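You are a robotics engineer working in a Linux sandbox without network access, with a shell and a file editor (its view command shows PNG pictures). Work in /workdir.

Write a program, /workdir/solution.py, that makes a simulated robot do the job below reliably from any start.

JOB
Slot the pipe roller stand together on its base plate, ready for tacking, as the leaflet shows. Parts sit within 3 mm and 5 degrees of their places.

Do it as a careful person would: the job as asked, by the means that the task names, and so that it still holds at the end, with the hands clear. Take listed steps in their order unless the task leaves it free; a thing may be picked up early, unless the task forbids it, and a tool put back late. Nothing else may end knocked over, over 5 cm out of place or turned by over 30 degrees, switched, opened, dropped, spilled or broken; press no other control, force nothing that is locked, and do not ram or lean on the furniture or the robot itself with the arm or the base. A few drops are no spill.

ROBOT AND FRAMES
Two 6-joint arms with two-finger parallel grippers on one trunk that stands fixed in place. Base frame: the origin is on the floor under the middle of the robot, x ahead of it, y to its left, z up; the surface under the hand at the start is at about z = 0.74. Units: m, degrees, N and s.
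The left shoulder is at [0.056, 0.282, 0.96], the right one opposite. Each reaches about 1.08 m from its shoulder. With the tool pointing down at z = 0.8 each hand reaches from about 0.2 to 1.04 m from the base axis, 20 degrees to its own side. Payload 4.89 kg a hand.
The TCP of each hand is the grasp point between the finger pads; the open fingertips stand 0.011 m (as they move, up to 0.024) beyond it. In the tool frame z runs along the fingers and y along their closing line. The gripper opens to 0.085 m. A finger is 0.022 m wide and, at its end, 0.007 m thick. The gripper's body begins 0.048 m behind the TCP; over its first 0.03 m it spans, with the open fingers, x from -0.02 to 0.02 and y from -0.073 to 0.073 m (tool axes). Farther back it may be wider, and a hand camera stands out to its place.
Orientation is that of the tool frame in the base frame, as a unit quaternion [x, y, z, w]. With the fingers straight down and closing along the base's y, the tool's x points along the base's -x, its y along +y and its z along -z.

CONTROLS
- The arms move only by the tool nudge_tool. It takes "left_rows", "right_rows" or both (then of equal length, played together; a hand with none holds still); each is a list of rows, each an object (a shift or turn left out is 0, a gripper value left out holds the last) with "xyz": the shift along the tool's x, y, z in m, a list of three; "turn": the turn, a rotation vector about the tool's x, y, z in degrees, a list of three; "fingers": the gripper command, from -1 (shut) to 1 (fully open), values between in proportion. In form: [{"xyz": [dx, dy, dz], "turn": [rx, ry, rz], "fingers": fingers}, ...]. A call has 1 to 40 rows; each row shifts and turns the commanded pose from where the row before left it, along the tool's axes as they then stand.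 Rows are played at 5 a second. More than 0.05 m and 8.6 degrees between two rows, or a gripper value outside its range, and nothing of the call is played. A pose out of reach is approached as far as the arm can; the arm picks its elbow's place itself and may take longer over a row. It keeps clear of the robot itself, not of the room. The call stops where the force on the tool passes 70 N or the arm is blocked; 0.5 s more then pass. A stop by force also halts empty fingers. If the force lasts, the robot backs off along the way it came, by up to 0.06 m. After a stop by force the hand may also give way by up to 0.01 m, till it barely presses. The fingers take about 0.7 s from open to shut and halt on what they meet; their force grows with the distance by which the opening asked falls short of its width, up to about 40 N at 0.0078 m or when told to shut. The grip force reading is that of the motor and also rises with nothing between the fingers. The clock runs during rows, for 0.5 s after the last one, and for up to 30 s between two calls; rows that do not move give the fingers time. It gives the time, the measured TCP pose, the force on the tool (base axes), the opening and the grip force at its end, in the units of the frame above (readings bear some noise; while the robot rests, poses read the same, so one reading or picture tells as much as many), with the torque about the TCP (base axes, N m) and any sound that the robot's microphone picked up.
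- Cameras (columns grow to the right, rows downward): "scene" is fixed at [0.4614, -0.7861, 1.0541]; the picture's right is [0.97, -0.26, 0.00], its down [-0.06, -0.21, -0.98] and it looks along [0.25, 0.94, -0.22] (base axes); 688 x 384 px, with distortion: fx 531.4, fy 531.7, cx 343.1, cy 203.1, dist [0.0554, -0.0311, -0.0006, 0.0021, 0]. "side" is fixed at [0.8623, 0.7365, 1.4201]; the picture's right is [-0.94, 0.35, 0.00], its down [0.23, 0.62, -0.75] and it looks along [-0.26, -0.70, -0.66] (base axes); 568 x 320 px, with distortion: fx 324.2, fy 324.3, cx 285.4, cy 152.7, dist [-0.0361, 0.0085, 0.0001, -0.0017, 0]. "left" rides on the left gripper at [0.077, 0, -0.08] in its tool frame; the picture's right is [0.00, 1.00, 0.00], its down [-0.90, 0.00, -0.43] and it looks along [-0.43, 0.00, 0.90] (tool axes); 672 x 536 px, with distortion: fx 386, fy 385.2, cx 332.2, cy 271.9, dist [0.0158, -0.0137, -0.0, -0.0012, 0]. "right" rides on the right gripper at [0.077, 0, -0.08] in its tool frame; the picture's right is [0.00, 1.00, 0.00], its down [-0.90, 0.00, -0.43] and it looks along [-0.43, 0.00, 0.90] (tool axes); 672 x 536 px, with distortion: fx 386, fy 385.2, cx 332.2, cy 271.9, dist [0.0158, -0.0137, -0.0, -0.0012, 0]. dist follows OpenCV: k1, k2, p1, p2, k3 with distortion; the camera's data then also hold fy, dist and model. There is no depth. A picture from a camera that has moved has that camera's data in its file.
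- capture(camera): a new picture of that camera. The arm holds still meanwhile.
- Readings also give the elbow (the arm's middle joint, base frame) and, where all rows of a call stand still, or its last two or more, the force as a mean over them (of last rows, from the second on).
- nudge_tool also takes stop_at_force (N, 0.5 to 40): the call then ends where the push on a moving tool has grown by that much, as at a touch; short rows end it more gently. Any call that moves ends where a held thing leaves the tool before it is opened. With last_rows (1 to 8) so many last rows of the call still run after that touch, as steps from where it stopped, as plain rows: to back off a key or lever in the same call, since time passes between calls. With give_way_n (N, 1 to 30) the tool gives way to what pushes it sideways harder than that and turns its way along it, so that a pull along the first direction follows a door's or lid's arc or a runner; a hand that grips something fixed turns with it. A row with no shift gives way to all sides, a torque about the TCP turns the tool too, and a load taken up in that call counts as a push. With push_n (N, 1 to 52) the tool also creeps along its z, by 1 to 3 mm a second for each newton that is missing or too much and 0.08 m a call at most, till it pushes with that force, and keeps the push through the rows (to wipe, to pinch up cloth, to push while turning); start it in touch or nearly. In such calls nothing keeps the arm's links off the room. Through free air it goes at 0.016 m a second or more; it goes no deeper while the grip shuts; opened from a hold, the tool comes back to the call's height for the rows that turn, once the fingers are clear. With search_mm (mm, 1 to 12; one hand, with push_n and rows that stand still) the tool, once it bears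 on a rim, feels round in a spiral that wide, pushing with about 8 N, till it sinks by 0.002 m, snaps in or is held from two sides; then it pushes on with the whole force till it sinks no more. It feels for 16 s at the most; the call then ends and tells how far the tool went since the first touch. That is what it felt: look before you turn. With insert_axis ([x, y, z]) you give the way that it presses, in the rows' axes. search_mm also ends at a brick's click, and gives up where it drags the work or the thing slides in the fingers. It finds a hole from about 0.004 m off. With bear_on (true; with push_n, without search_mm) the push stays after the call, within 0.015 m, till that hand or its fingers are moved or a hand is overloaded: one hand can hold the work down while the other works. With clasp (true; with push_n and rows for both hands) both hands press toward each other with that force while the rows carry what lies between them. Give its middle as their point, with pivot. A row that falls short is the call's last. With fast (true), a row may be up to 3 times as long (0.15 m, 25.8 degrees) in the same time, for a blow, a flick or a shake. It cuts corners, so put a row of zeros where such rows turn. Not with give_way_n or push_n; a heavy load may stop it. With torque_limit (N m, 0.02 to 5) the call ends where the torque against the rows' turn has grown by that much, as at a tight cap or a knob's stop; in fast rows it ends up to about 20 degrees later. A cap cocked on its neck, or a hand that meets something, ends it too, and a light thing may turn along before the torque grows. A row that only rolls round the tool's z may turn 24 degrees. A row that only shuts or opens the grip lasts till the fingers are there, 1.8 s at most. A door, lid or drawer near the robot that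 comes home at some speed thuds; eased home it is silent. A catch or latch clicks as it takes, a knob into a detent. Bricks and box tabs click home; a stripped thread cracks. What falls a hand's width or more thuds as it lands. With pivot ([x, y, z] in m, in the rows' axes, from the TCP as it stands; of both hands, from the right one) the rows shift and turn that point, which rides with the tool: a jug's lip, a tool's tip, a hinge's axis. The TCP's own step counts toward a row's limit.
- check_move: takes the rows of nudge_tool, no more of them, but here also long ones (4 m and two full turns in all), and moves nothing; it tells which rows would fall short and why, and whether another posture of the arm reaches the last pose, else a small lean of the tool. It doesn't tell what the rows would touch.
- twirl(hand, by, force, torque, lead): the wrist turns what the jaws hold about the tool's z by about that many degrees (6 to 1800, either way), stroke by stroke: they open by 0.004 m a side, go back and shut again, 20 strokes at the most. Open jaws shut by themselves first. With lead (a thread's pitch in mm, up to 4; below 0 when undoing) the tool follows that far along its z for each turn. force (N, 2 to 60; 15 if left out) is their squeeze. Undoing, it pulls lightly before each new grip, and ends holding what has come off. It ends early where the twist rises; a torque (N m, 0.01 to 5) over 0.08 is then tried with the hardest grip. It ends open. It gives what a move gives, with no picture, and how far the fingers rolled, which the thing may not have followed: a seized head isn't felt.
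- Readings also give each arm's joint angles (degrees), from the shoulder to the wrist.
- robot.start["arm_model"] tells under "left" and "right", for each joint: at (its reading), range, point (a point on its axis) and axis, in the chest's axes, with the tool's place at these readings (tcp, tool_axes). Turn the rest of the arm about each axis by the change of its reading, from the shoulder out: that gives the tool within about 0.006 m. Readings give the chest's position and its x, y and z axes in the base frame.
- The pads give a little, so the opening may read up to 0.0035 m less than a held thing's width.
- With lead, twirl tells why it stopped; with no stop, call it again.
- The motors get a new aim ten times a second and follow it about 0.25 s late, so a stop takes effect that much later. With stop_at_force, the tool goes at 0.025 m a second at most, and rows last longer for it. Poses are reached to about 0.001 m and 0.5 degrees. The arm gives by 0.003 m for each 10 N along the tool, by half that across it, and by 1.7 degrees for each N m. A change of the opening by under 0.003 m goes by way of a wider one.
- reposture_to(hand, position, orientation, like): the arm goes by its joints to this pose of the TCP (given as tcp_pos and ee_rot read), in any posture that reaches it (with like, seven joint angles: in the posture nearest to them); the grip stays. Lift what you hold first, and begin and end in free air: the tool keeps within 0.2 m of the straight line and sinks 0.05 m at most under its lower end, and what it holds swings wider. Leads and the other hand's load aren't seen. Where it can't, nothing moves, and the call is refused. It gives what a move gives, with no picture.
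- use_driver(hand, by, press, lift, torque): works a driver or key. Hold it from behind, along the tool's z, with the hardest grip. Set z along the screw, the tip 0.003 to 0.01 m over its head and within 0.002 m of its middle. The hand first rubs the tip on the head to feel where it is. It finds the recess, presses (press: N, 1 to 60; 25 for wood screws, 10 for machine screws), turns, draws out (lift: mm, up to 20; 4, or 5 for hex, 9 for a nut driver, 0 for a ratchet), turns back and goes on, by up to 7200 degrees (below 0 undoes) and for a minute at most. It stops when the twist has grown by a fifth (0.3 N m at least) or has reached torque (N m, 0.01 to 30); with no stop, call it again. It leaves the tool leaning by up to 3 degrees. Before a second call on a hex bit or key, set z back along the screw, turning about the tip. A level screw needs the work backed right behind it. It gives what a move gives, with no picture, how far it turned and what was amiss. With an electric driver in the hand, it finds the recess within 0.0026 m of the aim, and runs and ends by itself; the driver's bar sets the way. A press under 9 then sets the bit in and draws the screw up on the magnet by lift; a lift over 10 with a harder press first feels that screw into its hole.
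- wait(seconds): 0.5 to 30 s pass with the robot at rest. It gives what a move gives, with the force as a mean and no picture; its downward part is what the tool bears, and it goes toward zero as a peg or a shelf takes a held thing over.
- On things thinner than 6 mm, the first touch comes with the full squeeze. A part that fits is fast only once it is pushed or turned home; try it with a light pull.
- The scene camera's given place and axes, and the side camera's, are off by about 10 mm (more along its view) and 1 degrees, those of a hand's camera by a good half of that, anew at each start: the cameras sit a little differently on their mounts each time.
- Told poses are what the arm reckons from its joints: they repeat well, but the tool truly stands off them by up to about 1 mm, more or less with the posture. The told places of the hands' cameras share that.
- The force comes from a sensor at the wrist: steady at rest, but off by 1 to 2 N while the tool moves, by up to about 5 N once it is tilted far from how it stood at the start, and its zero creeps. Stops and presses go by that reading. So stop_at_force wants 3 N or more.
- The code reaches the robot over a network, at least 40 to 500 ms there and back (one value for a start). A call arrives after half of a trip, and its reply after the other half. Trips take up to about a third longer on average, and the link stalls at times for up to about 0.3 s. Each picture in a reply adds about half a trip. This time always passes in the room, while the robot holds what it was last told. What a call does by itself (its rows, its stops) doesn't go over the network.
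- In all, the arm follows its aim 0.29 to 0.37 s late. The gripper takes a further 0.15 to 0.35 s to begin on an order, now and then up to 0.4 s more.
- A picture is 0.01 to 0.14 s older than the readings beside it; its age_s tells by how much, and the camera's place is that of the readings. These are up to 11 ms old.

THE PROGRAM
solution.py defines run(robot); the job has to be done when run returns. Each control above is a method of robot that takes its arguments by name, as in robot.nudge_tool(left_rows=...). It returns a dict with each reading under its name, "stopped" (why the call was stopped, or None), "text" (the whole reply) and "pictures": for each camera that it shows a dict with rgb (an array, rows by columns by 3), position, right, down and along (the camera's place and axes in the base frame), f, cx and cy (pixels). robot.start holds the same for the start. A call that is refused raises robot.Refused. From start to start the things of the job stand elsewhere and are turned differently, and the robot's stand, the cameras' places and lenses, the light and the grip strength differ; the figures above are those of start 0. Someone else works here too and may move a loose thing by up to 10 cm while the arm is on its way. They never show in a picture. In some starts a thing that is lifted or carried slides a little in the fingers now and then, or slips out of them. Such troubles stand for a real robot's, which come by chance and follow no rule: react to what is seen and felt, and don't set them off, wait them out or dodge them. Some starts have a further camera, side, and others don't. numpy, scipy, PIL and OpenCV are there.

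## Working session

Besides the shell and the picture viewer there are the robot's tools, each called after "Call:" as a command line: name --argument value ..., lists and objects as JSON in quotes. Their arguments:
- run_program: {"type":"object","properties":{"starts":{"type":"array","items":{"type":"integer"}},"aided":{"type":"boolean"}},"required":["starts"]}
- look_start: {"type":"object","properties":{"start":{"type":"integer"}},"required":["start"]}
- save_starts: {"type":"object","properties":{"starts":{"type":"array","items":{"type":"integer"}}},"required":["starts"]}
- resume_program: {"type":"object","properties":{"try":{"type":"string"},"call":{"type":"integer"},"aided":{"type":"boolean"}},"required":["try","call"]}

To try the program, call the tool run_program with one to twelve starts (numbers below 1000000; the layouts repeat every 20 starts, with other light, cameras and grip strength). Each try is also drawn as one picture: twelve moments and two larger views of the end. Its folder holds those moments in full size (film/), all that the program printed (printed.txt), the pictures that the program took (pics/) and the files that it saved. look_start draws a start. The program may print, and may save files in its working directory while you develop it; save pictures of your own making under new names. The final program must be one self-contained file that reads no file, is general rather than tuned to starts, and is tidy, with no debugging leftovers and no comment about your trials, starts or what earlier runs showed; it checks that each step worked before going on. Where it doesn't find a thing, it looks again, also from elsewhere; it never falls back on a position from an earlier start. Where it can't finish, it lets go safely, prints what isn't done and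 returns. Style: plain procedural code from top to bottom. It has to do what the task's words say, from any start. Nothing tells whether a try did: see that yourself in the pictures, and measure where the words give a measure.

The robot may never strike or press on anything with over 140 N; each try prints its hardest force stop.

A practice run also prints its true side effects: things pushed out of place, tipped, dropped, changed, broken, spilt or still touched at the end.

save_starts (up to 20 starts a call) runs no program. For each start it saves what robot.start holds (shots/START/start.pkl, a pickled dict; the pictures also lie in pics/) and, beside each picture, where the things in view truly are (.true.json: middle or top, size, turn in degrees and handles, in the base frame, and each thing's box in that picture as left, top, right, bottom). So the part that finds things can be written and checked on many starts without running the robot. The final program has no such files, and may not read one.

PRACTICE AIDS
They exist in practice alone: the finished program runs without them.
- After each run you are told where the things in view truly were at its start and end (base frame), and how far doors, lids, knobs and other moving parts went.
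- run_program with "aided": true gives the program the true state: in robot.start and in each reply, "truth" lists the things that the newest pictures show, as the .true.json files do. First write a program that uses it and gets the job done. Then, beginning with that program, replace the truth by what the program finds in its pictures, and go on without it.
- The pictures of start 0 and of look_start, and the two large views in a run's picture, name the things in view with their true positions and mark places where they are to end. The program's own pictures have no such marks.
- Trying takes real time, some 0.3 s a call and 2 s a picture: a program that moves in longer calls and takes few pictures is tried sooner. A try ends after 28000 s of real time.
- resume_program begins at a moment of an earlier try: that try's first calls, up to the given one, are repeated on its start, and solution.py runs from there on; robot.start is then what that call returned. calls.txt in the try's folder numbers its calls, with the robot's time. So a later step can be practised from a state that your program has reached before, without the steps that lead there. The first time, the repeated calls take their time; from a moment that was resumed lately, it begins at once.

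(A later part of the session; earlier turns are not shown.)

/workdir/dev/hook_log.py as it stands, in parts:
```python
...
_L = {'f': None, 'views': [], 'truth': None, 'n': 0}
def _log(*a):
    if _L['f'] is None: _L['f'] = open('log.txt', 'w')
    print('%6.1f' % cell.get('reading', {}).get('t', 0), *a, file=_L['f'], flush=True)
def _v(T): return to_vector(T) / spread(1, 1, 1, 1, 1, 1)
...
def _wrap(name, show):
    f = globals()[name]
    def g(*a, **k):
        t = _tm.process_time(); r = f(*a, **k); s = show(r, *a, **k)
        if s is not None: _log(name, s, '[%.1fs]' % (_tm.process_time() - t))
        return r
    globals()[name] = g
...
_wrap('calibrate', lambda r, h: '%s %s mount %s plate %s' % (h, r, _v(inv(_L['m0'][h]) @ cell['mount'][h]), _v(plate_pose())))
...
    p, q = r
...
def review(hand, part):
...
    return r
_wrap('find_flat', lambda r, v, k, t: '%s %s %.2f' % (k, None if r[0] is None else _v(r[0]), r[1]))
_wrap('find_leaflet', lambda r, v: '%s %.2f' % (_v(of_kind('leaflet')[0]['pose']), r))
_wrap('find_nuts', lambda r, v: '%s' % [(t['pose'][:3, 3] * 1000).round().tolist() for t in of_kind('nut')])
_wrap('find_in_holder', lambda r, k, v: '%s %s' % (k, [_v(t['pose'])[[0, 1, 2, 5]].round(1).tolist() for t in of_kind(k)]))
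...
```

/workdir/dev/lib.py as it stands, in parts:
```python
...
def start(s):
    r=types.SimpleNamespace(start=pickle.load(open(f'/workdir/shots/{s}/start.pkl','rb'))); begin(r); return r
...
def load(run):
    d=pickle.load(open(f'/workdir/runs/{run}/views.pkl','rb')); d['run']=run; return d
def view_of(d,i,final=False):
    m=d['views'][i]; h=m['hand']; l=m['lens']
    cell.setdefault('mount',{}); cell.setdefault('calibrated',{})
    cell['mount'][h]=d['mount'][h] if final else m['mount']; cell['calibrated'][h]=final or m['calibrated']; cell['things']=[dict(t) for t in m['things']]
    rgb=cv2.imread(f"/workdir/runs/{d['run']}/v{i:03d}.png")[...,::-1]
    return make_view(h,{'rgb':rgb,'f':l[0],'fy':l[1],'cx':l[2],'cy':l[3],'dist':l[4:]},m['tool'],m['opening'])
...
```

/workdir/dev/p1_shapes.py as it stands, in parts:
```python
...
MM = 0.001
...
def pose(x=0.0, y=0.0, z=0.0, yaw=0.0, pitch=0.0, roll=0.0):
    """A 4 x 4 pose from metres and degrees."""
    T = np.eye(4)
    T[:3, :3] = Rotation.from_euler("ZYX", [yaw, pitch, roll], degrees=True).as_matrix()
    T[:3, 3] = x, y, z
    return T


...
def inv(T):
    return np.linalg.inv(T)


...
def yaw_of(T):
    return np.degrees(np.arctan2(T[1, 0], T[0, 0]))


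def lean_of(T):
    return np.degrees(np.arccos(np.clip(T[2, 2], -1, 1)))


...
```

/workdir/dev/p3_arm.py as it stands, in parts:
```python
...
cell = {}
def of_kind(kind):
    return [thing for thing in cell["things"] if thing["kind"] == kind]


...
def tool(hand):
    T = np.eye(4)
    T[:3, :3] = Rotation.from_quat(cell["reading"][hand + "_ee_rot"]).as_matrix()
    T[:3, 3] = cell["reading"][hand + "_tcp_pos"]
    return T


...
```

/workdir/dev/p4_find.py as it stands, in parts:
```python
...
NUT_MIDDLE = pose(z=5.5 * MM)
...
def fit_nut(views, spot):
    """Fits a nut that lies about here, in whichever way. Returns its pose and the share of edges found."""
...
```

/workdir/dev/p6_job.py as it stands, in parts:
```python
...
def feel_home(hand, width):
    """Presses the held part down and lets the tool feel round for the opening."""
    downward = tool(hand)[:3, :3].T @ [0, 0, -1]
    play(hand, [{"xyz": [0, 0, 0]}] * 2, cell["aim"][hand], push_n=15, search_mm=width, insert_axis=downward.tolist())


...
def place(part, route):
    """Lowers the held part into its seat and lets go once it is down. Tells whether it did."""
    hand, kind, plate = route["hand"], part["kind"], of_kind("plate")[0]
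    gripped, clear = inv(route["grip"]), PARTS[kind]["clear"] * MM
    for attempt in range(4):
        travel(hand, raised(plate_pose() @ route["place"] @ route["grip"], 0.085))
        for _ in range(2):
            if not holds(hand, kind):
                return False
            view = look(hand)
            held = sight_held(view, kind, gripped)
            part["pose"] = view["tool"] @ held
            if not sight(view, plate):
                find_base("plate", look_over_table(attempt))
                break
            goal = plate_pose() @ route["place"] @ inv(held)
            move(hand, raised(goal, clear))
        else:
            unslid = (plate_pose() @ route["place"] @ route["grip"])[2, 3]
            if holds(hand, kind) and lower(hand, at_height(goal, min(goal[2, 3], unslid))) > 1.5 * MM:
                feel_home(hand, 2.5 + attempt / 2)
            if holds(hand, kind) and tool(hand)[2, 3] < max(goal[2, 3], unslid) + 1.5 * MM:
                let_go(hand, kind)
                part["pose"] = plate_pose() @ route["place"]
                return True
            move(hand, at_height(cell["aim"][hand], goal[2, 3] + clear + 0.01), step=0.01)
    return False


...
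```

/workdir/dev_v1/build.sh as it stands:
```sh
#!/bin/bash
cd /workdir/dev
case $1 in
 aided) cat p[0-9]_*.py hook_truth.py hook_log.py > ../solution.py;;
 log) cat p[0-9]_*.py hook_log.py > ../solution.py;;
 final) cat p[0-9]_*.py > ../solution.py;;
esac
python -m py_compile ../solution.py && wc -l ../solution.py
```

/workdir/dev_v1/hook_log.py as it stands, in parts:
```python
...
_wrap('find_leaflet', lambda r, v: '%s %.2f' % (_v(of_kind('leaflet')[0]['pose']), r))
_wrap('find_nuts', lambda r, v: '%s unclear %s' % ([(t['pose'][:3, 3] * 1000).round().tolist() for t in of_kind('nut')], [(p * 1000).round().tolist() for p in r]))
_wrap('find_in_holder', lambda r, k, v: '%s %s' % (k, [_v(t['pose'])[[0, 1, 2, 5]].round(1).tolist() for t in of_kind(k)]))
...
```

```bash
cd /workdir/dev; python - <<'E'
s=open('p6_job.py').read()
s=s.replace('''                if tool(hand)[2, 3] > goal[2, 3] + 1.5 * MM or attempt:
                    feel_home(hand, 2.5 + attempt / 2)
''','''                feel_home(hand, 2.5 + attempt / 2)
''')
open('p6_job.py','w').write(s)
s=open('hook_log.py').read()
a=s.index('def _route'); b=s.index("_wrap('find_flat'")
s=s[:a]+'''def _route(r, *a):
    p, q = r
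    if p is None: return 'none'
    return '%s at %s lean %.0f -> %s lean %.0f %s cost %.1f tool lean %.0f/%.0f' % (p['kind'], p['pose'][:3, 3] * 1000, lean_of(p['pose']), q['place'][:2, 3] * 1000, lean_of(q['place']), q['hand'], q['cost'],
        180 - lean_of(p['pose'] @ q['turn'] @ q['grip']), 180 - lean_of(q['place'] @ q['grip']))
_wrap('next_transfer', _route); _wrap('next_detour', _route)
for _n in ('pick', 'place', 'advance', 'inspect_nut'): _wrap(_n, lambda r, *a: '==> %s' % bool(r))
_wrap('set_down', lambda r, *a: 'done')
def _tr(T, kind):
    c = [t for t in (_L['truth'] or []) if kind in t['name'] and np.linalg.norm(np.array(t['centre'][:2]) - T[:2, 3]) < 0.02]
    return [(t['centre'], t['yaw'], t['tilt']) for t in c]
_wrap('fit_nut', lambda r, v, s: 'v%d %s yaw %.0f lean %.0f share %.2f truth %s' % (v[0]['index'], (r[0] @ NUT_MIDDLE)[:3, 3] * 1000, yaw_of(r[0]), lean_of(r[0]), r[1], _tr(r[0], 'nut')))
_rv, _rf = review, refine
def refine(*a, **k):
    r = _rf(*a, **k); _L.setdefault('shares', []).append(round(r[1], 2)); return r
def review(hand, part):
    before = part['pose']; r = _rv(hand, part)
    _log('review ==>', r, 'seated' if 'seat' in part else 'NOT SEATED', part['kind'], _v(inv(before) @ part['pose']), _L['shares'][-3:], _tr(before, part['kind']))
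    return r
'''+s[b:]
s=s.replace('''lambda r, v: '%s unclear %s' % ([(t['pose'][:3, 3] * 1000).round().tolist() for t in of_kind('nut')], [(p * 1000).round().tolist() for p in r]))''','''lambda r, v: '%s' % [(t['pose'][:3, 3] * 1000).round().tolist() for t in of_kind('nut')])''')
open('hook_log.py','w').write(s)
E
./build.sh log; python -m pyflakes p*.py 2>/dev/null | head -0; cd /workdir; python -c "import solution"
cat > /tmp/t.py <<'E'
import sys; sys.path.insert(0,'/workdir/dev')
from lib import *
start(0)
for run,idx,spot in (('010_start114',(35,52),(0.641,-0.116,0.744)),('010_start114',(32,65),(0.641,-0.12,0.744)),('010_start106',(61,58),(0.472,-0.203,0.744)),('010_start106',(24,4),(0.714,-0.006,0.744))):
    d=load(run); vs=[view_of(d,i) for i in idx]; cell['things']=[t for t in cell['things'] if t['kind']!='nut']
    t0=time.time(); T,sh=fit_nut(vs,np.array(spot)); print(run,(T@pose(z=.0035))[:3,3]*1000,lean_of(T),sh,time.time()-t0)
E
python /tmp/t.py
```

```text
1325 ../solution.py
010_start114 [ 639.23 -116.52  750.78] 89.4662714785811 0.7405521273612976 0.8245260715484619
010_start114 [ 639.75 -116.58  749.39] 89.44595686721593 0.7364771962165833 0.8594949245452881
010_start106 [ 472.23 -199.99  749.04] 46.322520749971346 0.8329129219055176 0.8467297554016113
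010_start106 [714.14  -5.03 747.5 ] 0.0 0.5667985677719116 0.5252993106842041
```

Call:
run_program --starts '[105,106,107,108,114,121,123,125,130,134,137,139]' --aided true

```text
start 105: the program ran to its end; ended at 1103 s after 420 calls; force stops 0; side effects: none; picture: runs/011_start105/film.png
truly, at the start (base frame, m): slotted base plate middle [0.789, 0.028, 0.744], turned -88.0 degrees; cross web middle [0.676, 0.3, 0.775], turned -90.0 degrees; cross web middle [0.718, 0.3, 0.775], turned -90.0 degrees; cross web middle [0.76, 0.3, 0.775], turned -90.0 degrees; notched side cheek middle [0.802, 0.3, 0.787], turned -90.0 degrees; notched side cheek middle [0.844, 0.3, 0.787], turned -90.0 degrees; orange roller middle [0.82, -0.249, 0.777], turned -90.0 degrees; loop handle middle [0.705, -0.225, 0.779], turned -90.0 degrees; orange roller middle [0.82, -0.359, 0.777], turned -90.0 degrees; loop handle middle [0.705, -0.28, 0.779], turned -90.0 degrees; coppered weld nut middle [0.857, -0.157, 0.747], turned 66.0 degrees; coppered weld nut middle [0.772, 0.018, 0.755], turned 52.0 degrees; coppered weld nut middle [0.773, -0.498, 0.747], turned 164.0 degrees; coppered weld nut middle [0.887, -0.323, 0.747], turned 112.0 degrees; roller stand leaflet middle [0.997, -0.026, 0.873], turned -88.0 degrees
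truly, at the end (base frame, m): slotted base plate middle [0.789, 0.027, 0.744], turned -88.0 degrees; cross web middle [0.791, -0.053, 0.766], turned 2.0 degrees; cross web middle [0.789, 0.027, 0.766], turned 2.0 degrees; cross web middle [0.786, 0.107, 0.766], turned 2.0 degrees; notched side cheek middle [0.817, 0.028, 0.778], turned 92.0 degrees; notched side cheek middle [0.761, 0.027, 0.778], turned 92.0 degrees; orange roller middle [0.788, 0.076, 0.803], turned -88.0 degrees; loop handle middle [0.785, 0.149, 0.775], turned -88.0 degrees; orange roller middle [0.79, -0.02, 0.803], turned -88.0 degrees; loop handle middle [0.793, -0.094, 0.775], turned -88.0 degrees; coppered weld nut middle [0.851, -0.093, 0.751], turned 92.0 degrees; coppered weld nut middle [0.726, 0.147, 0.751], turned 32.0 degrees; coppered weld nut middle [0.734, -0.096, 0.751], turned 152.0 degrees; coppered weld nut middle [0.844, 0.151, 0.751], turned 91.0 degrees
t=1102 real=1204 views=100

start 106: the program ran to its end; ended at 991 s after 395 calls; force stops 0; side effects: none; picture: runs/011_start106/film.png
truly, at the start (base frame, m): slotted base plate middle [0.611, 0.175, 0.744], turned -87.0 degrees; cross web middle [0.526, 0.45, 0.775], turned -90.0 degrees; cross web middle [0.568, 0.45, 0.775], turned -90.0 degrees; cross web middle [0.61, 0.45, 0.775], turned -90.0 degrees; notched side cheek middle [0.652, 0.45, 0.787], turned -90.0 degrees; notched side cheek middle [0.694, 0.45, 0.787], turned -90.0 degrees; orange roller middle [0.67, -0.099, 0.777], turned -90.0 degrees; loop handle middle [0.555, -0.075, 0.779], turned -90.0 degrees; orange roller middle [0.67, -0.209, 0.777], turned -90.0 degrees; loop handle middle [0.555, -0.13, 0.779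], turned -90.0 degrees; coppered weld nut middle [0.419, 0.131, 0.747], turned -106.0 degrees; coppered weld nut middle [0.549, -0.359, 0.747], turned -138.0 degrees; coppered weld nut middle [0.46, -0.234, 0.747], turned 10.0 degrees; coppered weld nut middle [0.715, -0.005, 0.747], turned -6.0 degrees; roller stand leaflet middle [0.916, 0.139, 0.873], turned -103.0 degrees; folding rule middle [0.99, -0.31, 0.757], turned -82.0 degrees
truly, at the end (base frame, m): slotted base plate middle [0.61, 0.176, 0.744], turned -87.0 degrees; cross web middle [0.615, 0.096, 0.766], turned 3.0 degrees; cross web middle [0.61, 0.176, 0.766], turned 3.0 degrees; cross web middle [0.606, 0.256, 0.766], turned 3.0 degrees; notched side cheek middle [0.638, 0.177, 0.778], turned -87.0 degrees; notched side cheek middle [0.582, 0.174, 0.778], turned -87.0 degrees; orange roller middle [0.607, 0.224, 0.803], turned -87.0 degrees; loop handle middle [0.617, 0.054, 0.775], turned -86.0 degrees; orange roller middle [0.613, 0.128, 0.803], turned -87.0 degrees; loop handle middle [0.603, 0.298, 0.775], turned -87.0 degrees; coppered weld nut middle [0.676, 0.057, 0.751], turned -86.0 degrees; coppered weld nut middle [0.558, 0.051, 0.751], turned -147.0 degrees; coppered weld nut middle [0.544, 0.294, 0.751], turned 34.0 degrees; coppered weld nut middle [0.662, 0.301, 0.751], turned -87.0 degrees
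t=991 real=1108 views=97

start 107: the program ran to its end; ended at 1034 s after 390 calls; force stops 0; side effects: none; picture: runs/011_start107/film.png
truly, at the start (base frame, m): slotted base plate middle [0.605, 0.059, 0.744], turned 3.0 degrees; cross web middle [0.576, 0.3, 0.775], turned -90.0 degrees; cross web middle [0.618, 0.3, 0.775], turned -90.0 degrees; cross web middle [0.66, 0.3, 0.775], turned -90.0 degrees; notched side cheek middle [0.702, 0.3, 0.787], turned -90.0 degrees; notched side cheek middle [0.744, 0.3, 0.787], turned -90.0 degrees; orange roller middle [0.72, -0.249, 0.777], turned -90.0 degrees; loop handle middle [0.605, -0.225, 0.779], turned -90.0 degrees; orange roller middle [0.72, -0.359, 0.777], turned -90.0 degrees; loop handle middle [0.605, -0.28, 0.779], turned -90.0 degrees; coppered weld nut middle [0.849, -0.141, 0.747], turned -7.0 degrees; coppered weld nut middle [0.682, -0.06, 0.747], turned 17.0 degrees; coppered weld nut middle [0.638, -0.131, 0.747], turned -158.0 degrees; coppered weld nut middle [0.635, -0.066, 0.747], turned -107.0 degrees; folding rule middle [1.04, -0.46, 0.757], turned -82.0 degrees
truly, at the end (base frame, m): slotted base plate middle [0.605, 0.059, 0.744], turned 3.0 degrees; cross web middle [0.685, 0.063, 0.766], turned 93.0 degrees; cross web middle [0.605, 0.059, 0.766], turned 93.0 degrees; cross web middle [0.525, 0.055, 0.766], turned 93.0 degrees; notched side cheek middle [0.604, 0.087, 0.778], turned -177.0 degrees; notched side cheek middle [0.606, 0.031, 0.778], turned -177.0 degrees; orange roller middle [0.653, 0.062, 0.803], turned -177.0 degrees; loop handle middle [0.727, 0.066, 0.775], turned -177.0 degrees; orange roller middle [0.558, 0.057, 0.803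], turned -177.0 degrees; loop handle middle [0.483, 0.053, 0.775], turned -177.0 degrees; coppered weld nut middle [0.486, -0.006, 0.751], turned -57.0 degrees; coppered weld nut middle [0.723, 0.125, 0.751], turned 2.0 degrees; coppered weld nut middle [0.48, 0.112, 0.751], turned -177.0 degrees; coppered weld nut middle [0.729, 0.006, 0.751], turned -117.0 degrees
t=1034 real=1110 views=97

start 108: the program ran to its end; ended at 1484 s after 622 calls; force stops 0; side effects: none; picture: runs/011_start108/film.png
truly, at the start (base frame, m): slotted base plate middle [0.669, 0.178, 0.744], turned -179.0 degrees; cross web middle [0.626, 0.45, 0.775], turned -90.0 degrees; cross web middle [0.668, 0.45, 0.775], turned -90.0 degrees; cross web middle [0.71, 0.45, 0.775], turned -90.0 degrees; notched side cheek middle [0.752, 0.45, 0.787], turned -90.0 degrees; notched side cheek middle [0.794, 0.45, 0.787], turned -90.0 degrees; orange roller middle [0.77, -0.099, 0.777], turned -90.0 degrees; loop handle middle [0.655, -0.075, 0.779], turned -90.0 degrees; orange roller middle [0.77, -0.209, 0.777], turned -90.0 degrees; loop handle middle [0.655, -0.13, 0.779], turned -90.0 degrees; coppered weld nut middle [0.905, -0.1, 0.747], turned -92.0 degrees; coppered weld nut middle [0.759, -0.293, 0.747], turned 98.0 degrees; coppered weld nut middle [0.744, 0.045, 0.747], turned -154.0 degrees; coppered weld nut middle [0.652, 0.046, 0.747], turned 48.0 degrees; roller stand leaflet middle [0.953, 0.155, 0.873], turned -92.0 degrees
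truly, at the end (base frame, m): slotted base plate middle [0.67, 0.179, 0.744], turned -178.0 degrees; cross web middle [0.59, 0.176, 0.766], turned 92.0 degrees; cross web middle [0.67, 0.179, 0.766], turned 92.0 degrees; cross web middle [0.75, 0.181, 0.766], turned 92.0 degrees; notched side cheek middle [0.669, 0.207, 0.779], turned 2.0 degrees; notched side cheek middle [0.671, 0.151, 0.779], turned -178.0 degrees; orange roller middle [0.718, 0.18, 0.803], turned -178.0 degrees; loop handle middle [0.792, 0.182, 0.775], turned -179.0 degrees; orange roller middle [0.622, 0.178, 0.803], turned -178.0 degrees; loop handle middle [0.729, 0.082, 0.75], turned -80.0 degrees; coppered weld nut middle [0.546, 0.234, 0.751], turned -179.0 degrees; coppered weld nut middle [0.55, 0.116, 0.751], turned 1.0 degrees; coppered weld nut middle [0.793, 0.123, 0.751], turned -178.0 degrees; coppered weld nut middle [0.79, 0.241, 0.751], turned 1.0 degrees
Not done: 1 of the handles not seated
t=1484 real=1694 views=193

start 114: the program ran to its end; ended at 1633 s after 706 calls; force stops 0; side effects: none; picture: runs/011_start114/film.png
truly, at the start (base frame, m): slotted base plate middle [0.751, 0.007, 0.744], turned -92.0 degrees; cross web middle [0.626, 0.3, 0.775], turned -90.0 degrees; cross web middle [0.668, 0.3, 0.775], turned -90.0 degrees; cross web middle [0.71, 0.3, 0.775], turned -90.0 degrees; notched side cheek middle [0.752, 0.3, 0.787], turned -90.0 degrees; notched side cheek middle [0.794, 0.3, 0.787], turned -90.0 degrees; orange roller middle [0.77, -0.249, 0.777], turned -90.0 degrees; loop handle middle [0.655, -0.225, 0.779], turned -90.0 degrees; orange roller middle [0.77, -0.359, 0.777], turned -90.0 degrees; loop handle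 middle [0.655, -0.28, 0.779], turned -90.0 degrees; coppered weld nut middle [0.657, 0.012, 0.749], turned 174.0 degrees; coppered weld nut middle [0.548, -0.359, 0.747], turned 22.0 degrees; coppered weld nut middle [0.851, -0.192, 0.747], turned 1.0 degrees; coppered weld nut middle [0.811, -0.135, 0.755], turned 144.0 degrees
truly, at the end (base frame, m): slotted base plate middle [0.75, 0.008, 0.744], turned -92.0 degrees; cross web middle [0.753, 0.088, 0.766], turned -2.0 degrees; cross web middle [0.708, 0.3, 0.768], turned -88.0 degrees; cross web middle [0.751, 0.007, 0.766], turned -2.0 degrees; notched side cheek middle [0.722, 0.008, 0.778], turned 88.0 degrees; notched side cheek middle [0.778, 0.006, 0.778], turned 88.0 degrees; orange roller middle [0.77, -0.249, 0.777], turned -90.0 degrees; loop handle middle [0.655, -0.225, 0.779], turned -90.0 degrees; orange roller middle [0.77, -0.359, 0.777], turned -90.0 degrees; loop handle middle [0.655, -0.28, 0.779], turned -90.0 degrees; coppered weld nut middle [0.814, 0.127, 0.751], turned -152.0 degrees; coppered weld nut middle [0.696, 0.132, 0.751], turned 28.0 degrees; coppered weld nut middle [0.688, -0.113, 0.751], turned 27.0 degrees; coppered weld nut middle [0.806, -0.117, 0.751], turned 148.0 degrees
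Not done: 1 of the webs not seated
Not done: 2 of the rollers not seated
Not done: 2 of the handles not seated
t=1633 real=1779 views=214

start 121: the program ran to its end; ended at 1005 s after 413 calls; force stops 0; side effects: none; picture: runs/011_start121/film.png
truly, at the start (base frame, m): slotted base plate middle [0.804, 0.062, 0.744], turned 20.0 degrees; cross web middle [0.726, 0.35, 0.775], turned -90.0 degrees; cross web middle [0.768, 0.35, 0.775], turned -90.0 degrees; cross web middle [0.81, 0.35, 0.775], turned -90.0 degrees; notched side cheek middle [0.852, 0.35, 0.787], turned -90.0 degrees; notched side cheek middle [0.894, 0.35, 0.787], turned -90.0 degrees; orange roller middle [0.87, -0.199, 0.777], turned -90.0 degrees; loop handle middle [0.755, -0.175, 0.779], turned -90.0 degrees; orange roller middle [0.87, -0.309, 0.777], turned -90.0 degrees; loop handle middle [0.755, -0.23, 0.779], turned -90.0 degrees; coppered weld nut middle [0.932, -0.091, 0.747], turned -68.0 degrees; coppered weld nut middle [0.653, -0.373, 0.747], turned -37.0 degrees; coppered weld nut middle [0.825, -0.448, 0.747], turned 171.0 degrees; coppered weld nut middle [0.911, -0.378, 0.747], turned -150.0 degrees
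truly, at the end (base frame, m): slotted base plate middle [0.804, 0.062, 0.744], turned 20.0 degrees; cross web middle [0.88, 0.089, 0.766], turned -71.0 degrees; cross web middle [0.729, 0.035, 0.766], turned 110.0 degrees; cross web middle [0.804, 0.063, 0.766], turned 110.0 degrees; notched side cheek middle [0.795, 0.088, 0.778], turned -161.0 degrees; notched side cheek middle [0.814, 0.036, 0.778], turned -161.0 degrees; orange roller middle [0.85, 0.079, 0.803], turned -160.0 degrees; loop handle middle [0.92, 0.103, 0.775], turned -161.0 degrees; orange roller middle [0.759, 0.047, 0.803], turned -160.0 degrees; loop handle middle [0.69, 0.021, 0.775], turned -161.0 degrees; coppered weld nut middle [0.939, 0.048, 0.751], turned -40.0 degrees; coppered weld nut middle [0.709, -0.034, 0.751], turned -40.0 degrees; coppered weld nut middle [0.67, 0.077, 0.751], turned 139.0 degrees; coppered weld nut middle [0.899, 0.159, 0.751], turned 139.0 degrees
t=1005 real=1132 views=100

start 123: the program ran to its end; ended at 1197 s after 499 calls; force stops 0; side effects: none; picture: runs/011_start123/film.png
truly, at the start (base frame, m): slotted base plate middle [0.701, 0.067, 0.744], turned -98.0 degrees; cross web middle [0.676, 0.35, 0.775], turned -90.0 degrees; cross web middle [0.718, 0.35, 0.775], turned -90.0 degrees; cross web middle [0.76, 0.35, 0.775], turned -90.0 degrees; notched side cheek middle [0.802, 0.35, 0.787], turned -90.0 degrees; notched side cheek middle [0.844, 0.35, 0.787], turned -90.0 degrees; orange roller middle [0.82, -0.199, 0.777], turned -90.0 degrees; loop handle middle [0.705, -0.175, 0.779], turned -90.0 degrees; orange roller middle [0.82, -0.309, 0.777], turned -90.0 degrees; loop handle middle [0.705, -0.23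, 0.779], turned -90.0 degrees; coppered weld nut middle [0.556, -0.269, 0.747], turned 131.0 degrees; coppered weld nut middle [0.812, -0.446, 0.747], turned 138.0 degrees; coppered weld nut middle [0.83, -0.128, 0.747], turned -31.0 degrees; coppered weld nut middle [0.898, -0.281, 0.747], turned -153.0 degrees
truly, at the end (base frame, m): slotted base plate middle [0.7, 0.069, 0.744], turned -98.0 degrees; cross web middle [0.69, -0.01, 0.766], turned -8.0 degrees; cross web middle [0.711, 0.149, 0.766], turned 172.0 degrees; cross web middle [0.7, 0.069, 0.766], turned -8.0 degrees; notched side cheek middle [0.673, 0.073, 0.778], turned 82.0 degrees; notched side cheek middle [0.728, 0.066, 0.778], turned 82.0 degrees; orange roller middle [0.707, 0.118, 0.803], turned -98.0 degrees; loop handle middle [0.717, 0.19, 0.775], turned -98.0 degrees; orange roller middle [0.694, 0.022, 0.803], turned -98.0 degrees; loop handle middle [0.684, -0.051, 0.775], turned -98.0 degrees; coppered weld nut middle [0.742, -0.059, 0.751], turned 142.0 degrees; coppered weld nut middle [0.659, 0.198, 0.751], turned 82.0 degrees; coppered weld nut middle [0.776, 0.182, 0.751], turned 22.0 degrees; coppered weld nut middle [0.625, -0.044, 0.751], turned -158.0 degrees
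t=1197 real=1455 views=119

start 125: the program ran to its end; ended at 945 s after 413 calls; force stops 0; side effects: none; picture: runs/011_start125/film.png
truly, at the start (base frame, m): slotted base plate middle [0.789, 0.028, 0.744], turned -88.0 degrees; cross web middle [0.676, 0.3, 0.775], turned -90.0 degrees; cross web middle [0.718, 0.3, 0.775], turned -90.0 degrees; cross web middle [0.76, 0.3, 0.775], turned -90.0 degrees; notched side cheek middle [0.802, 0.3, 0.787], turned -90.0 degrees; notched side cheek middle [0.844, 0.3, 0.787], turned -90.0 degrees; orange roller middle [0.82, -0.249, 0.777], turned -90.0 degrees; loop handle middle [0.705, -0.225, 0.779], turned -90.0 degrees; orange roller middle [0.82, -0.359, 0.777], turned -90.0 degrees; loop handle middle [0.705, -0.28, 0.779], turned -90.0 degrees; coppered weld nut middle [0.857, -0.157, 0.747], turned 66.0 degrees; coppered weld nut middle [0.772, 0.019, 0.755], turned 52.0 degrees; coppered weld nut middle [0.773, -0.498, 0.747], turned 164.0 degrees; coppered weld nut middle [0.887, -0.323, 0.747], turned 112.0 degrees; roller stand leaflet middle [0.997, -0.026, 0.873], turned -88.0 degrees
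truly, at the end (base frame, m): slotted base plate middle [0.789, 0.028, 0.744], turned -89.0 degrees; cross web middle [0.792, -0.051, 0.766], turned 1.0 degrees; cross web middle [0.789, 0.029, 0.766], turned 1.0 degrees; cross web middle [0.788, 0.109, 0.766], turned 1.0 degrees; notched side cheek middle [0.818, 0.029, 0.778], turned -88.0 degrees; notched side cheek middle [0.762, 0.028, 0.778], turned -88.0 degrees; orange roller middle [0.791, -0.019, 0.803], turned -89.0 degrees; loop handle middle [0.787, 0.15, 0.775], turned -88.0 degrees; orange roller middle [0.788, 0.077, 0.803], turned -89.0 degrees; loop handle middle [0.792, -0.093, 0.775], turned -88.0 degrees; coppered weld nut middle [0.733, -0.095, 0.751], turned 92.0 degrees; coppered weld nut middle [0.728, 0.149, 0.751], turned 32.0 degrees; coppered weld nut middle [0.851, -0.092, 0.751], turned 151.0 degrees; coppered weld nut middle [0.846, 0.151, 0.751], turned 91.0 degrees
t=945 real=1091 views=100

start 130: the program ran to its end; ended at 1207 s after 484 calls; force stops 0; side effects: none; picture: runs/011_start130/film.png
truly, at the start (base frame, m): slotted base plate middle [0.747, 0.105, 0.744], turned -68.0 degrees; cross web middle [0.626, 0.4, 0.775], turned -90.0 degrees; cross web middle [0.668, 0.4, 0.775], turned -90.0 degrees; cross web middle [0.71, 0.4, 0.775], turned -90.0 degrees; notched side cheek middle [0.752, 0.4, 0.787], turned -90.0 degrees; notched side cheek middle [0.794, 0.4, 0.787], turned -90.0 degrees; orange roller middle [0.77, -0.149, 0.777], turned -90.0 degrees; loop handle middle [0.655, -0.125, 0.779], turned -90.0 degrees; orange roller middle [0.77, -0.259, 0.777], turned -90.0 degrees; loop handle middle [0.655, -0.18, 0.779],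 turned -90.0 degrees; coppered weld nut middle [0.748, -0.021, 0.755], turned -146.0 degrees; coppered weld nut middle [0.563, 0.024, 0.747], turned 13.0 degrees; coppered weld nut middle [0.563, -0.106, 0.747], turned 66.0 degrees; coppered weld nut middle [0.894, -0.237, 0.747], turned -64.0 degrees
truly, at the end (base frame, m): slotted base plate middle [0.744, 0.105, 0.744], turned -67.0 degrees; cross web middle [0.744, 0.105, 0.766], turned 24.0 degrees; cross web middle [0.712, 0.179, 0.766], turned 24.0 degrees; cross web middle [0.775, 0.032, 0.766], turned -157.0 degrees; notched side cheek middle [0.769, 0.117, 0.778], turned -67.0 degrees; notched side cheek middle [0.718, 0.094, 0.778], turned -67.0 degrees; orange roller middle [0.724, 0.15, 0.803], turned -66.0 degrees; loop handle middle [0.695, 0.218, 0.775], turned -66.0 degrees; orange roller middle [0.762, 0.062, 0.803], turned -66.0 degrees; loop handle middle [0.793, -0.006, 0.775], turned -66.0 degrees; coppered weld nut middle [0.738, -0.03, 0.751], turned -127.0 degrees; coppered weld nut middle [0.641, 0.194, 0.751], turned 53.0 degrees; coppered weld nut middle [0.75, 0.241, 0.751], turned 113.0 degrees; coppered weld nut middle [0.846, 0.017, 0.751], turned -67.0 degrees
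t=1207 real=1594 views=119

start 134: the program ran to its end; ended at 1850 s after 700 calls; force stops 0; side effects: none; picture: runs/011_start134/film.png
truly, at the start (base frame, m): slotted base plate middle [0.751, 0.007, 0.744], turned -92.0 degrees; cross web middle [0.626, 0.3, 0.775], turned -90.0 degrees; cross web middle [0.668, 0.3, 0.775], turned -90.0 degrees; cross web middle [0.71, 0.3, 0.775], turned -90.0 degrees; notched side cheek middle [0.752, 0.3, 0.787], turned -90.0 degrees; notched side cheek middle [0.794, 0.3, 0.787], turned -90.0 degrees; orange roller middle [0.77, -0.249, 0.777], turned -90.0 degrees; loop handle middle [0.655, -0.225, 0.779], turned -90.0 degrees; orange roller middle [0.77, -0.359, 0.777], turned -90.0 degrees; loop handle middle [0.655, -0.28, 0.779], turned -90.0 degrees; coppered weld nut middle [0.657, 0.012, 0.749], turned 174.0 degrees; coppered weld nut middle [0.548, -0.359, 0.747], turned 22.0 degrees; coppered weld nut middle [0.851, -0.192, 0.747], turned 1.0 degrees; coppered weld nut middle [0.811, -0.135, 0.755], turned 144.0 degrees
truly, at the end (base frame, m): slotted base plate middle [0.751, 0.007, 0.744], turned -92.0 degrees; cross web middle [0.748, -0.073, 0.766], turned 178.0 degrees; cross web middle [0.75, 0.007, 0.766], turned 178.0 degrees; cross web middle [0.753, 0.087, 0.766], turned 178.0 degrees; notched side cheek middle [0.722, 0.008, 0.778], turned 88.0 degrees; notched side cheek middle [0.778, 0.006, 0.778], turned -92.0 degrees; orange roller middle [0.753, 0.055, 0.803], turned -92.0 degrees; loop handle middle [0.747, -0.115, 0.775], turned -92.0 degrees; orange roller middle [0.749, -0.04, 0.803], turned -92.0 degrees; loop handle middle [0.755, 0.129, 0.775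], turned -92.0 degrees; coppered weld nut middle [0.688, -0.113, 0.751], turned 148.0 degrees; coppered weld nut middle [0.806, -0.118, 0.751], turned 28.0 degrees; coppered weld nut middle [0.696, 0.131, 0.751], turned 28.0 degrees; coppered weld nut middle [0.814, 0.126, 0.751], turned -152.0 degrees
t=1850 real=2239 views=178

start 137: the program ran to its end; ended at 1091 s after 407 calls; force stops 0; side effects: none; picture: runs/011_start137/film.png
truly, at the start (base frame, m): slotted base plate middle [0.676, -0.01, 0.744], turned -72.0 degrees; cross web middle [0.626, 0.3, 0.775], turned -90.0 degrees; cross web middle [0.668, 0.3, 0.775], turned -90.0 degrees; cross web middle [0.71, 0.3, 0.775], turned -90.0 degrees; notched side cheek middle [0.752, 0.3, 0.787], turned -90.0 degrees; notched side cheek middle [0.794, 0.3, 0.787], turned -90.0 degrees; orange roller middle [0.77, -0.249, 0.777], turned -90.0 degrees; loop handle middle [0.655, -0.225, 0.779], turned -90.0 degrees; orange roller middle [0.77, -0.359, 0.777], turned -90.0 degrees; loop handle middle [0.655, -0.28, 0.779], turned -90.0 degrees; coppered weld nut middle [0.63, -0.084, 0.755], turned -163.0 degrees; coppered weld nut middle [0.741, -0.018, 0.755], turned 4.0 degrees; coppered weld nut middle [0.764, -0.451, 0.747], turned -12.0 degrees; coppered weld nut middle [0.846, -0.142, 0.747], turned 145.0 degrees
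truly, at the end (base frame, m): slotted base plate middle [0.676, -0.01, 0.744], turned -72.0 degrees; cross web middle [0.65, 0.066, 0.766], turned -162.0 degrees; cross web middle [0.701, -0.086, 0.766], turned -162.0 degrees; cross web middle [0.675, -0.01, 0.766], turned -162.0 degrees; notched side cheek middle [0.702, -0.001, 0.778], turned 108.0 degrees; notched side cheek middle [0.649, -0.019, 0.778], turned 108.0 degrees; orange roller middle [0.691, -0.055, 0.803], turned -72.0 degrees; loop handle middle [0.638, 0.106, 0.775], turned -72.0 degrees; orange roller middle [0.661, 0.036, 0.803], turned -72.0 degrees; loop handle middle [0.714, -0.126, 0.775], turned -72.0 degrees; coppered weld nut middle [0.693, 0.124, 0.751], turned -131.0 degrees; coppered weld nut middle [0.582, 0.087, 0.751], turned 48.0 degrees; coppered weld nut middle [0.658, -0.144, 0.751], turned -12.0 degrees; coppered weld nut middle [0.77, -0.108, 0.751], turned 169.0 degrees
t=1090 real=1177 views=104

start 139: the program ran to its end; ended at 1502 s after 555 calls; force stops 0; side effects: none; picture: runs/011_start139/film.png
truly, at the start (base frame, m): slotted base plate middle [0.776, 0.18, 0.744], turned -2.0 degrees; cross web middle [0.726, 0.35, 0.775], turned -90.0 degrees; cross web middle [0.768, 0.35, 0.775], turned -90.0 degrees; cross web middle [0.81, 0.35, 0.775], turned -90.0 degrees; notched side cheek middle [0.852, 0.35, 0.787], turned -90.0 degrees; notched side cheek middle [0.894, 0.35, 0.787], turned -90.0 degrees; orange roller middle [0.87, -0.199, 0.777], turned -90.0 degrees; loop handle middle [0.755, -0.175, 0.779], turned -90.0 degrees; orange roller middle [0.87, -0.309, 0.777], turned -90.0 degrees; loop handle middle [0.755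, -0.23, 0.779], turned -90.0 degrees; coppered weld nut middle [0.638, -0.313, 0.747], turned 84.0 degrees; coppered weld nut middle [0.754, -0.114, 0.747], turned 69.0 degrees; coppered weld nut middle [0.933, -0.11, 0.747], turned 147.0 degrees; coppered weld nut middle [1.035, -0.195, 0.747], turned 54.0 degrees
truly, at the end (base frame, m): slotted base plate middle [0.775, 0.18, 0.744], turned -2.0 degrees; cross web middle [0.726, 0.35, 0.775], turned -90.0 degrees; cross web middle [0.768, 0.35, 0.775], turned -90.0 degrees; cross web middle [0.81, 0.35, 0.775], turned -90.0 degrees; notched side cheek middle [0.852, 0.35, 0.787], turned -90.0 degrees; notched side cheek middle [0.894, 0.35, 0.787], turned -90.0 degrees; orange roller middle [0.87, -0.199, 0.777], turned -90.0 degrees; loop handle middle [0.755, -0.175, 0.779], turned -90.0 degrees; orange roller middle [0.87, -0.309, 0.777], turned -90.0 degrees; loop handle middle [0.755, -0.23, 0.779], turned -90.0 degrees; coppered weld nut middle [0.656, 0.243, 0.751], turned 177.0 degrees; coppered weld nut middle [0.651, 0.126, 0.751], turned 178.0 degrees; coppered weld nut middle [0.778, -0.124, 0.749], turned -158.0 degrees; coppered weld nut middle [0.895, 0.115, 0.751], turned 58.0 degrees
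Not done: 1 of the nuts not seated
Not done: 2 of the cheeks not seated
Not done: 3 of the webs not seated
Not done: 2 of the rollers not seated
Not done: 2 of the handles not seated
t=1502 real=1503 views=166
```

```bash
cd /workdir; f(){ grep -v "locate\|find_flat" runs/011_start$1/log.txt | cut -c1-210; }; echo == 108; f 108 | grep -n -A14 "next_transfer handle" | tail -32 | head -28; echo == 114; f 114 | grep -A28 "next_transfer web" | sed -n '25,62p'
```

```text
== 108
141: 946.6 next_transfer handle at [654.45 -74.46 751.89] lean 0 -> [122.   0.] lean 0 left cost -0.2 tool lean 0/0 [1.1s]
142- 946.6   #381 left {} p [672.3 128.4 975.7] F [0.7, 0.2, 1.4] w 0.0275 
143- 958.1   #386 left {'stop_at_force': 7} p [654.6 -75.5 812.9] F [-0.2, 0.4, 0.6] w 0.0275 
144- 960.9   #387 left {} p [654.7 -75.5 813.1] F [-0.4, 0.8, 0.2] w 0.0096 
145- 965.6 pick ==> True [0.2s]
146- 978.0   #396 left {'stop_at_force': 8} p [792.2 181.8 809. ] F [-1.9, 1.7, 4.2] w 0.0096 
147- 981.3   #397 left {} p [792.2 181.8 809. ] F [-0.8, 0.4, 0.2] w 0.0224 
148- 985.8 place ==> True [0.8s]
149- 997.2 review ==> True seated handle [ 0.29  0.33  0.24  0.31  0.01 -0.51] [0.81, 0.81, 0.53] [([0.792, 0.182, 0.775], -179.0, 0)]
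150- 997.2 advance ==> True [2.9s]
151: 997.2 next_transfer handle at [ 655.06 -129.27  751.91] lean 0 -> [-122.    0.] lean 0 left cost -0.2 tool lean 0/0 [0.4s]
152- 997.2   #404 left {} p [746.3 130.9 921.4] F [0.6, 0.2, 2.2] w 0.0285 
153-1007.8   #409 left {'stop_at_force': 7} p [ 656.  -130.6  814. ] F [-0.2, 1.0, 0.5] w 0.0285 
154-1010.8   #410 left {} p [ 656.  -130.5  814.1] F [-0.3, 1.0, 0.0] w 0.0096 
155-1015.5 pick ==> True [0.2s]
156-1017.5   #413 left {} p [601.1  28.4 909. ] F [0.2, 0.4, -0.3] w 0.0 stopped in row 10 (left hand): the held thing left the tool
157-1020.2 place ==> False [0.1s]
158-1020.2 advance ==> False [0.7s]
159-1050.8 find_in_holder handle [[792.1, 180.3, 748.2, -89.0]] [1.0s]
160-1050.8 next_transfer none [0.0s]
161-1050.8 advance ==> False [0.0s]
162-1085.3 find_in_holder handle [[792.1, 180.1, 748.2, -89.0]] [1.0s]
163-1085.3 next_transfer none [0.0s]
164-1085.3 advance ==> False [0.0s]
165-1121.1 find_in_holder handle [[792.0, 181.1, 748.2, -89.0]] [1.0s]
== 114
 817.1 advance ==> True [1.9s]
 817.1 next_transfer web at [668.09 299.88 756.52] lean 0 -> [-80.   0.] lean 0 left cost -0.1 tool lean 0/0 [0.2s]
 817.1   #333 left {} p [709.8 -37.2 922.9] F [1.5, -1.9, 1.0] w 0.022 
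 829.5   #338 left {'stop_at_force': 7} p [667.8 300.  796.9] F [0.6, -1.4, 1.0] w 0.022 
 832.5   #339 left {} p [667.8 300.  797. ] F [0.6, -1.6, 1.0] w 0.0048 
 834.0   #340 left {} p [667.  299.9 855.5] F [0.1, -1.8, 0.6] w 0.0 stopped in row 9 (left hand): the held thing left the tool
 836.4 pick ==> False [0.2s]
 836.4 advance ==> False [0.4s]
 874.0 find_in_holder web [[751.3, 7.5, 747.9, -1.7], [753.8, 87.5, 747.9, -2.0], [668.7, 300.6, 756.5, -90.0]] [0.4s]
 874.0 next_transfer web at [668.73 300.57 756.55] lean 0 -> [-80.   0.] lean 0 left cost -0.1 tool lean 0/0 [0.2s]
 874.0   #358 left {} p [674.3 272.1 969.8] F [1.1, -2.1, 0.5] w 0.022 
 886.0   #363 left {'stop_at_force': 7} p [668.3 300.9 796.9] F [0.4, -1.2, 0.8] w 0.022 
 889.0   #364 left {} p [668.4 300.8 796.9] F [1.3, -1.3, 0.6] w 0.0048 
 890.6   #365 left {} p [668.4 300.4 867.8] F [0.3, -1.7, 0.1] w 0.0 stopped in row 11 (left hand): the held thing left the tool
 893.8 pick ==> False [0.2s]
 893.8 advance ==> False [0.4s]
 961.6 find_in_holder web [[750.8, 7.3, 747.9, -1.7], [753.2, 87.3, 747.9, -2.0], [625.2, 299.1, 756.5, -89.9]] [0.5s]
 961.6 next_transfer web at [625.18 299.15 756.53] lean 0 -> [-80.   0.] lean 0 left cost -0.1 tool lean 0/0 [0.2s]
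 961.6   #397 left {} p [692.9 310.9 973.4] F [-0.1, -1.9, 0.3] w 0.022 
 971.7   #402 left {'stop_at_force': 7} p [625.8 299.6 796.8] F [-0.1, -2.1, 1.0] w 0.022 
 974.7   #403 left {} p [625.8 299.6 796.8] F [0.0, -1.9, 1.0] w 0.0 
 976.0   #404 left {} p [625.8 299.6 796.8] F [0.0, -2.0, 1.2] w 0.022 
 979.6 pick ==> False [0.2s]
 979.6 advance ==> False [0.4s]
1016.5 find_in_holder web [[751.4, 7.8, 747.9, -1.7], [753.8, 87.8, 747.9, -2.0], [707.0, 299.7, 756.5, -88.3]] [0.6s]
1016.5 next_transfer web at [707.01 299.7  756.53] lean 1 -> [-80.   0.] lean 0 left cost -0.1 tool lean 1/0 [0.2s]
1016.5   #423 left {} p [644.3 297.1 964.5] F [1.2, -2.3, 0.8] w 0.022 
1025.2 pick ==> False [0.3s]
1025.2 advance ==> False [0.4s]
1064.0 find_in_holder web [[751.1, 7.2, 747.9, -1.7], [753.6, 87.2, 747.9, -2.1], [616.7, 287.7, 756.5, -89.8]] [0.6s]
1064.0 next_transfer web at [616.66 287.67 756.52] lean 1 -> [-80.   0.] lean 0 left cost -0.1 tool lean 1/0 [0.2s]
1064.0   #444 left {} p [674.3 271.8 969.3] F [0.6, -2.0, 1.7] w 0.022 
1075.8   #449 left {'stop_at_force': 7} p [624.1 287.  797.3] F [0.9, -1.9, 1.1] w 0.022 
1078.8   #450 left {} p [624.1 287.  797.3] F [0.7, -2.1, 1.1] w 0.0 
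1080.3   #451 left {} p [624.1 287.  797.3] F [0.6, -2.3, 1.2] w 0.022 
1083.9 pick ==> False [0.3s]
1083.9 advance ==> False [0.5s]
1151.9 find_in_holder web [[751.3, 8.0, 747.9, -1.6], [753.6, 88.1, 747.9, -2.0], [624.9, 303.4, 756.5, -89.9]] [0.6s]
```

```bash
cd /workdir; f(){ grep -v "locate\|find_flat" runs/011_start$1/log.txt | cut -c1-200; }; echo == 139; f 139 | grep "next_\|fit_nut\|left the tool\|==> False\|review" | head -40; echo; for s in 105 106 107 108 114 121 123 125 130 134 137 139; do echo "$s slips: $(grep -c 'left the tool' runs/011_start$s/log.txt) search: $(grep -c search_mm runs/011_start$s/log.txt) notseated: $(grep -c 'NOT SEATED' runs/011_start$s/log.txt) advfalse: $(grep -c 'advance ==> False' runs/011_start$s/log.txt) detours: $(grep -c 'next_detour nut' runs/011_start$s/log.txt)"; done
```

```text
== 139
 169.3 fit_nut v24 [ 753.53 -112.86  749.5 ] yaw 39 lean 0 share 0.73 truth [([0.754, -0.114, 0.747], 69.0, 0)] [0.8s]
 191.1 fit_nut v26 [ 931.94 -108.93  749.5 ] yaw 57 lean 0 share 0.76 truth [([0.933, -0.11, 0.747], 147.0, 0)] [0.8s]
 213.0 fit_nut v28 [1034.4  -192.72  749.5 ] yaw 25 lean 0 share 0.77 truth [([1.035, -0.195, 0.747], 54.0, 0)] [0.8s]
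 234.8 fit_nut v30 [ 637.89 -312.26  749.5 ] yaw 54 lean 0 share 0.75 truth [([0.638, -0.313, 0.747], 84.0, 0)] [0.8s]
 234.8 next_transfer nut at [ 637.89 -312.26  744.  ] lean 0 -> [-122.  -59.] lean 0 right cost 1.3 tool lean 0/0 [1.6s]
 256.9   #94 right {} p [ 637.9 -312.6  835.8] F [0.2, -0.7, -0.6] w 0.0 stopped in row 10 (right hand): the held thing left the tool
 259.7 pick ==> False [0.2s]
 259.7 advance ==> False [1.8s]
 315.6 fit_nut v39 [ 637.57 -314.45  749.5 ] yaw -4 lean 0 share 0.76 truth [([0.638, -0.315, 0.747], 86.0, 0)] [0.8s]
 315.6 next_transfer nut at [ 637.57 -314.45  744.  ] lean 0 -> [-122.  -59.] lean 0 right cost 1.3 tool lean 0/0 [1.5s]
 343.6   #127 right {} p [651.9 126.3 910.2] F [-0.2, -0.2, 0.1] w 0.0 stopped in row 18 (right hand): the held thing left the tool
 348.3 place ==> False [0.0s]
 348.3 advance ==> False [1.7s]
 403.9 fit_nut v48 [960.93 306.66 750.81] yaw -159 lean 46 share 0.04 truth [] [0.9s]
 403.9 inspect_nut ==> False [1.2s]
 425.2 fit_nut v50 [942.08 270.68 750.48] yaw 107 lean 47 share 0.03 truth [] [1.0s]
 425.2 inspect_nut ==> False [1.2s]
 425.2 next_transfer nut at [ 753.53 -112.86  744.  ] lean 0 -> [-122.  -59.] lean 0 right cost 1.4 tool lean 0/0 [1.1s]
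 493.8 review ==> True seated nut [ 0.23 -0.05  0.19 -0.24 -0.79  0.07] [0.9, 0.91, 0.46] [([0.652, 0.126, 0.751], 178.0, 0)]
 493.8 next_transfer nut at [ 931.94 -108.93  744.  ] lean 0 -> [-122.   59.] lean 0 right cost 2.1 tool lean 10/10 [0.5s]
 517.3   #192 right {} p [838.2   7.8 909. ] F [0.8, -0.5, -1.1] w 0.0 stopped in row 8 (right hand): the held thing left the tool
 519.7 place ==> False [0.1s]
 519.7 advance ==> False [0.7s]
 578.4 fit_nut v64 [652.66  71.93 749.5 ] yaw 24 lean 0 share 0.77 truth [([0.653, 0.072, 0.747], 114.0, 0)] [0.9s]
 605.2 fit_nut v66 [ 778.05 -121.57  749.05] yaw -70 lean 90 share 0.79 truth [([0.781, -0.122, 0.749], -159.0, 90)] [0.9s]
 605.2 next_transfer nut at [652.66  71.93 744.  ] lean 0 -> [-122.   59.] lean 0 left cost 1.3 tool lean 0/0 [0.6s]
 671.4 review ==> True seated nut [-0.35 -0.04  0.15  0.08 -0.79 -0.33] [0.92, 0.92, 0.42] [([0.656, 0.243, 0.751], 178.0, 0)]
 671.4 next_transfer nut at [1034.4  -192.72  744.  ] lean 0 -> [122. -59.] lean 0 right cost 4.7 tool lean 30/30 [0.1s]
 741.5 review ==> True seated nut [-0.53 -0.27  0.1  -0.82  0.06  0.02] [0.9, 0.9, 0.5] [([0.895, 0.115, 0.751], 58.0, 0)]
 741.5 next_transfer none [0.0s]
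 741.5 next_detour nut at [ 783.21 -119.66  749.05] lean 90 -> [-3.89 -3.89] lean 90 right cost 23.8 tool lean 18/18 [0.7s]
 763.7 pick ==> False [0.2s]
 763.7 advance ==> False [0.9s]
 821.5 fit_nut v85 [ 777.92 -122.29  749.59] yaw -69 lean 90 share 0.76 truth [([0.78, -0.123, 0.749], -159.0, 90)] [1.1s]
 821.5 next_transfer none [0.0s]
 821.5 next_detour nut at [ 783.07 -120.35  749.61] lean 90 -> [-3.89 -3.89] lean 90 right cost 23.8 tool lean 18/18 [0.8s]
 847.2 pick ==> False [0.2s]
 847.2 advance ==> False [1.1s]
 905.2 fit_nut v94 [945.63 276.26 749.56] yaw -33 lean 90 share 0.03 truth [] [1.0s]
 905.2 inspect_nut ==> False [1.3s]

105 slips: 0 search: 2 notseated: 0 advfalse: 0 detours: 1
106 slips: 0 search: 2 notseated: 0 advfalse: 0 detours: 0
107 slips: 0 search: 0 notseated: 0 advfalse: 0 detours: 0
108 slips: 2 search: 1 notseated: 0 advfalse: 14 detours: 0
114 slips: 2 search: 3 notseated: 0 advfalse: 14 detours: 2
121 slips: 0 search: 0 notseated: 0 advfalse: 0 detours: 1
123 slips: 1 search: 4 notseated: 0 advfalse: 1 detours: 2
125 slips: 0 search: 1 notseated: 0 advfalse: 0 detours: 1
130 slips: 0 search: 8 notseated: 0 advfalse: 1 detours: 0
134 slips: 3 search: 8 notseated: 0 advfalse: 6 detours: 4
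137 slips: 0 search: 1 notseated: 0 advfalse: 1 detours: 0
139 slips: 3 search: 1 notseated: 0 advfalse: 13 detours: 4
```

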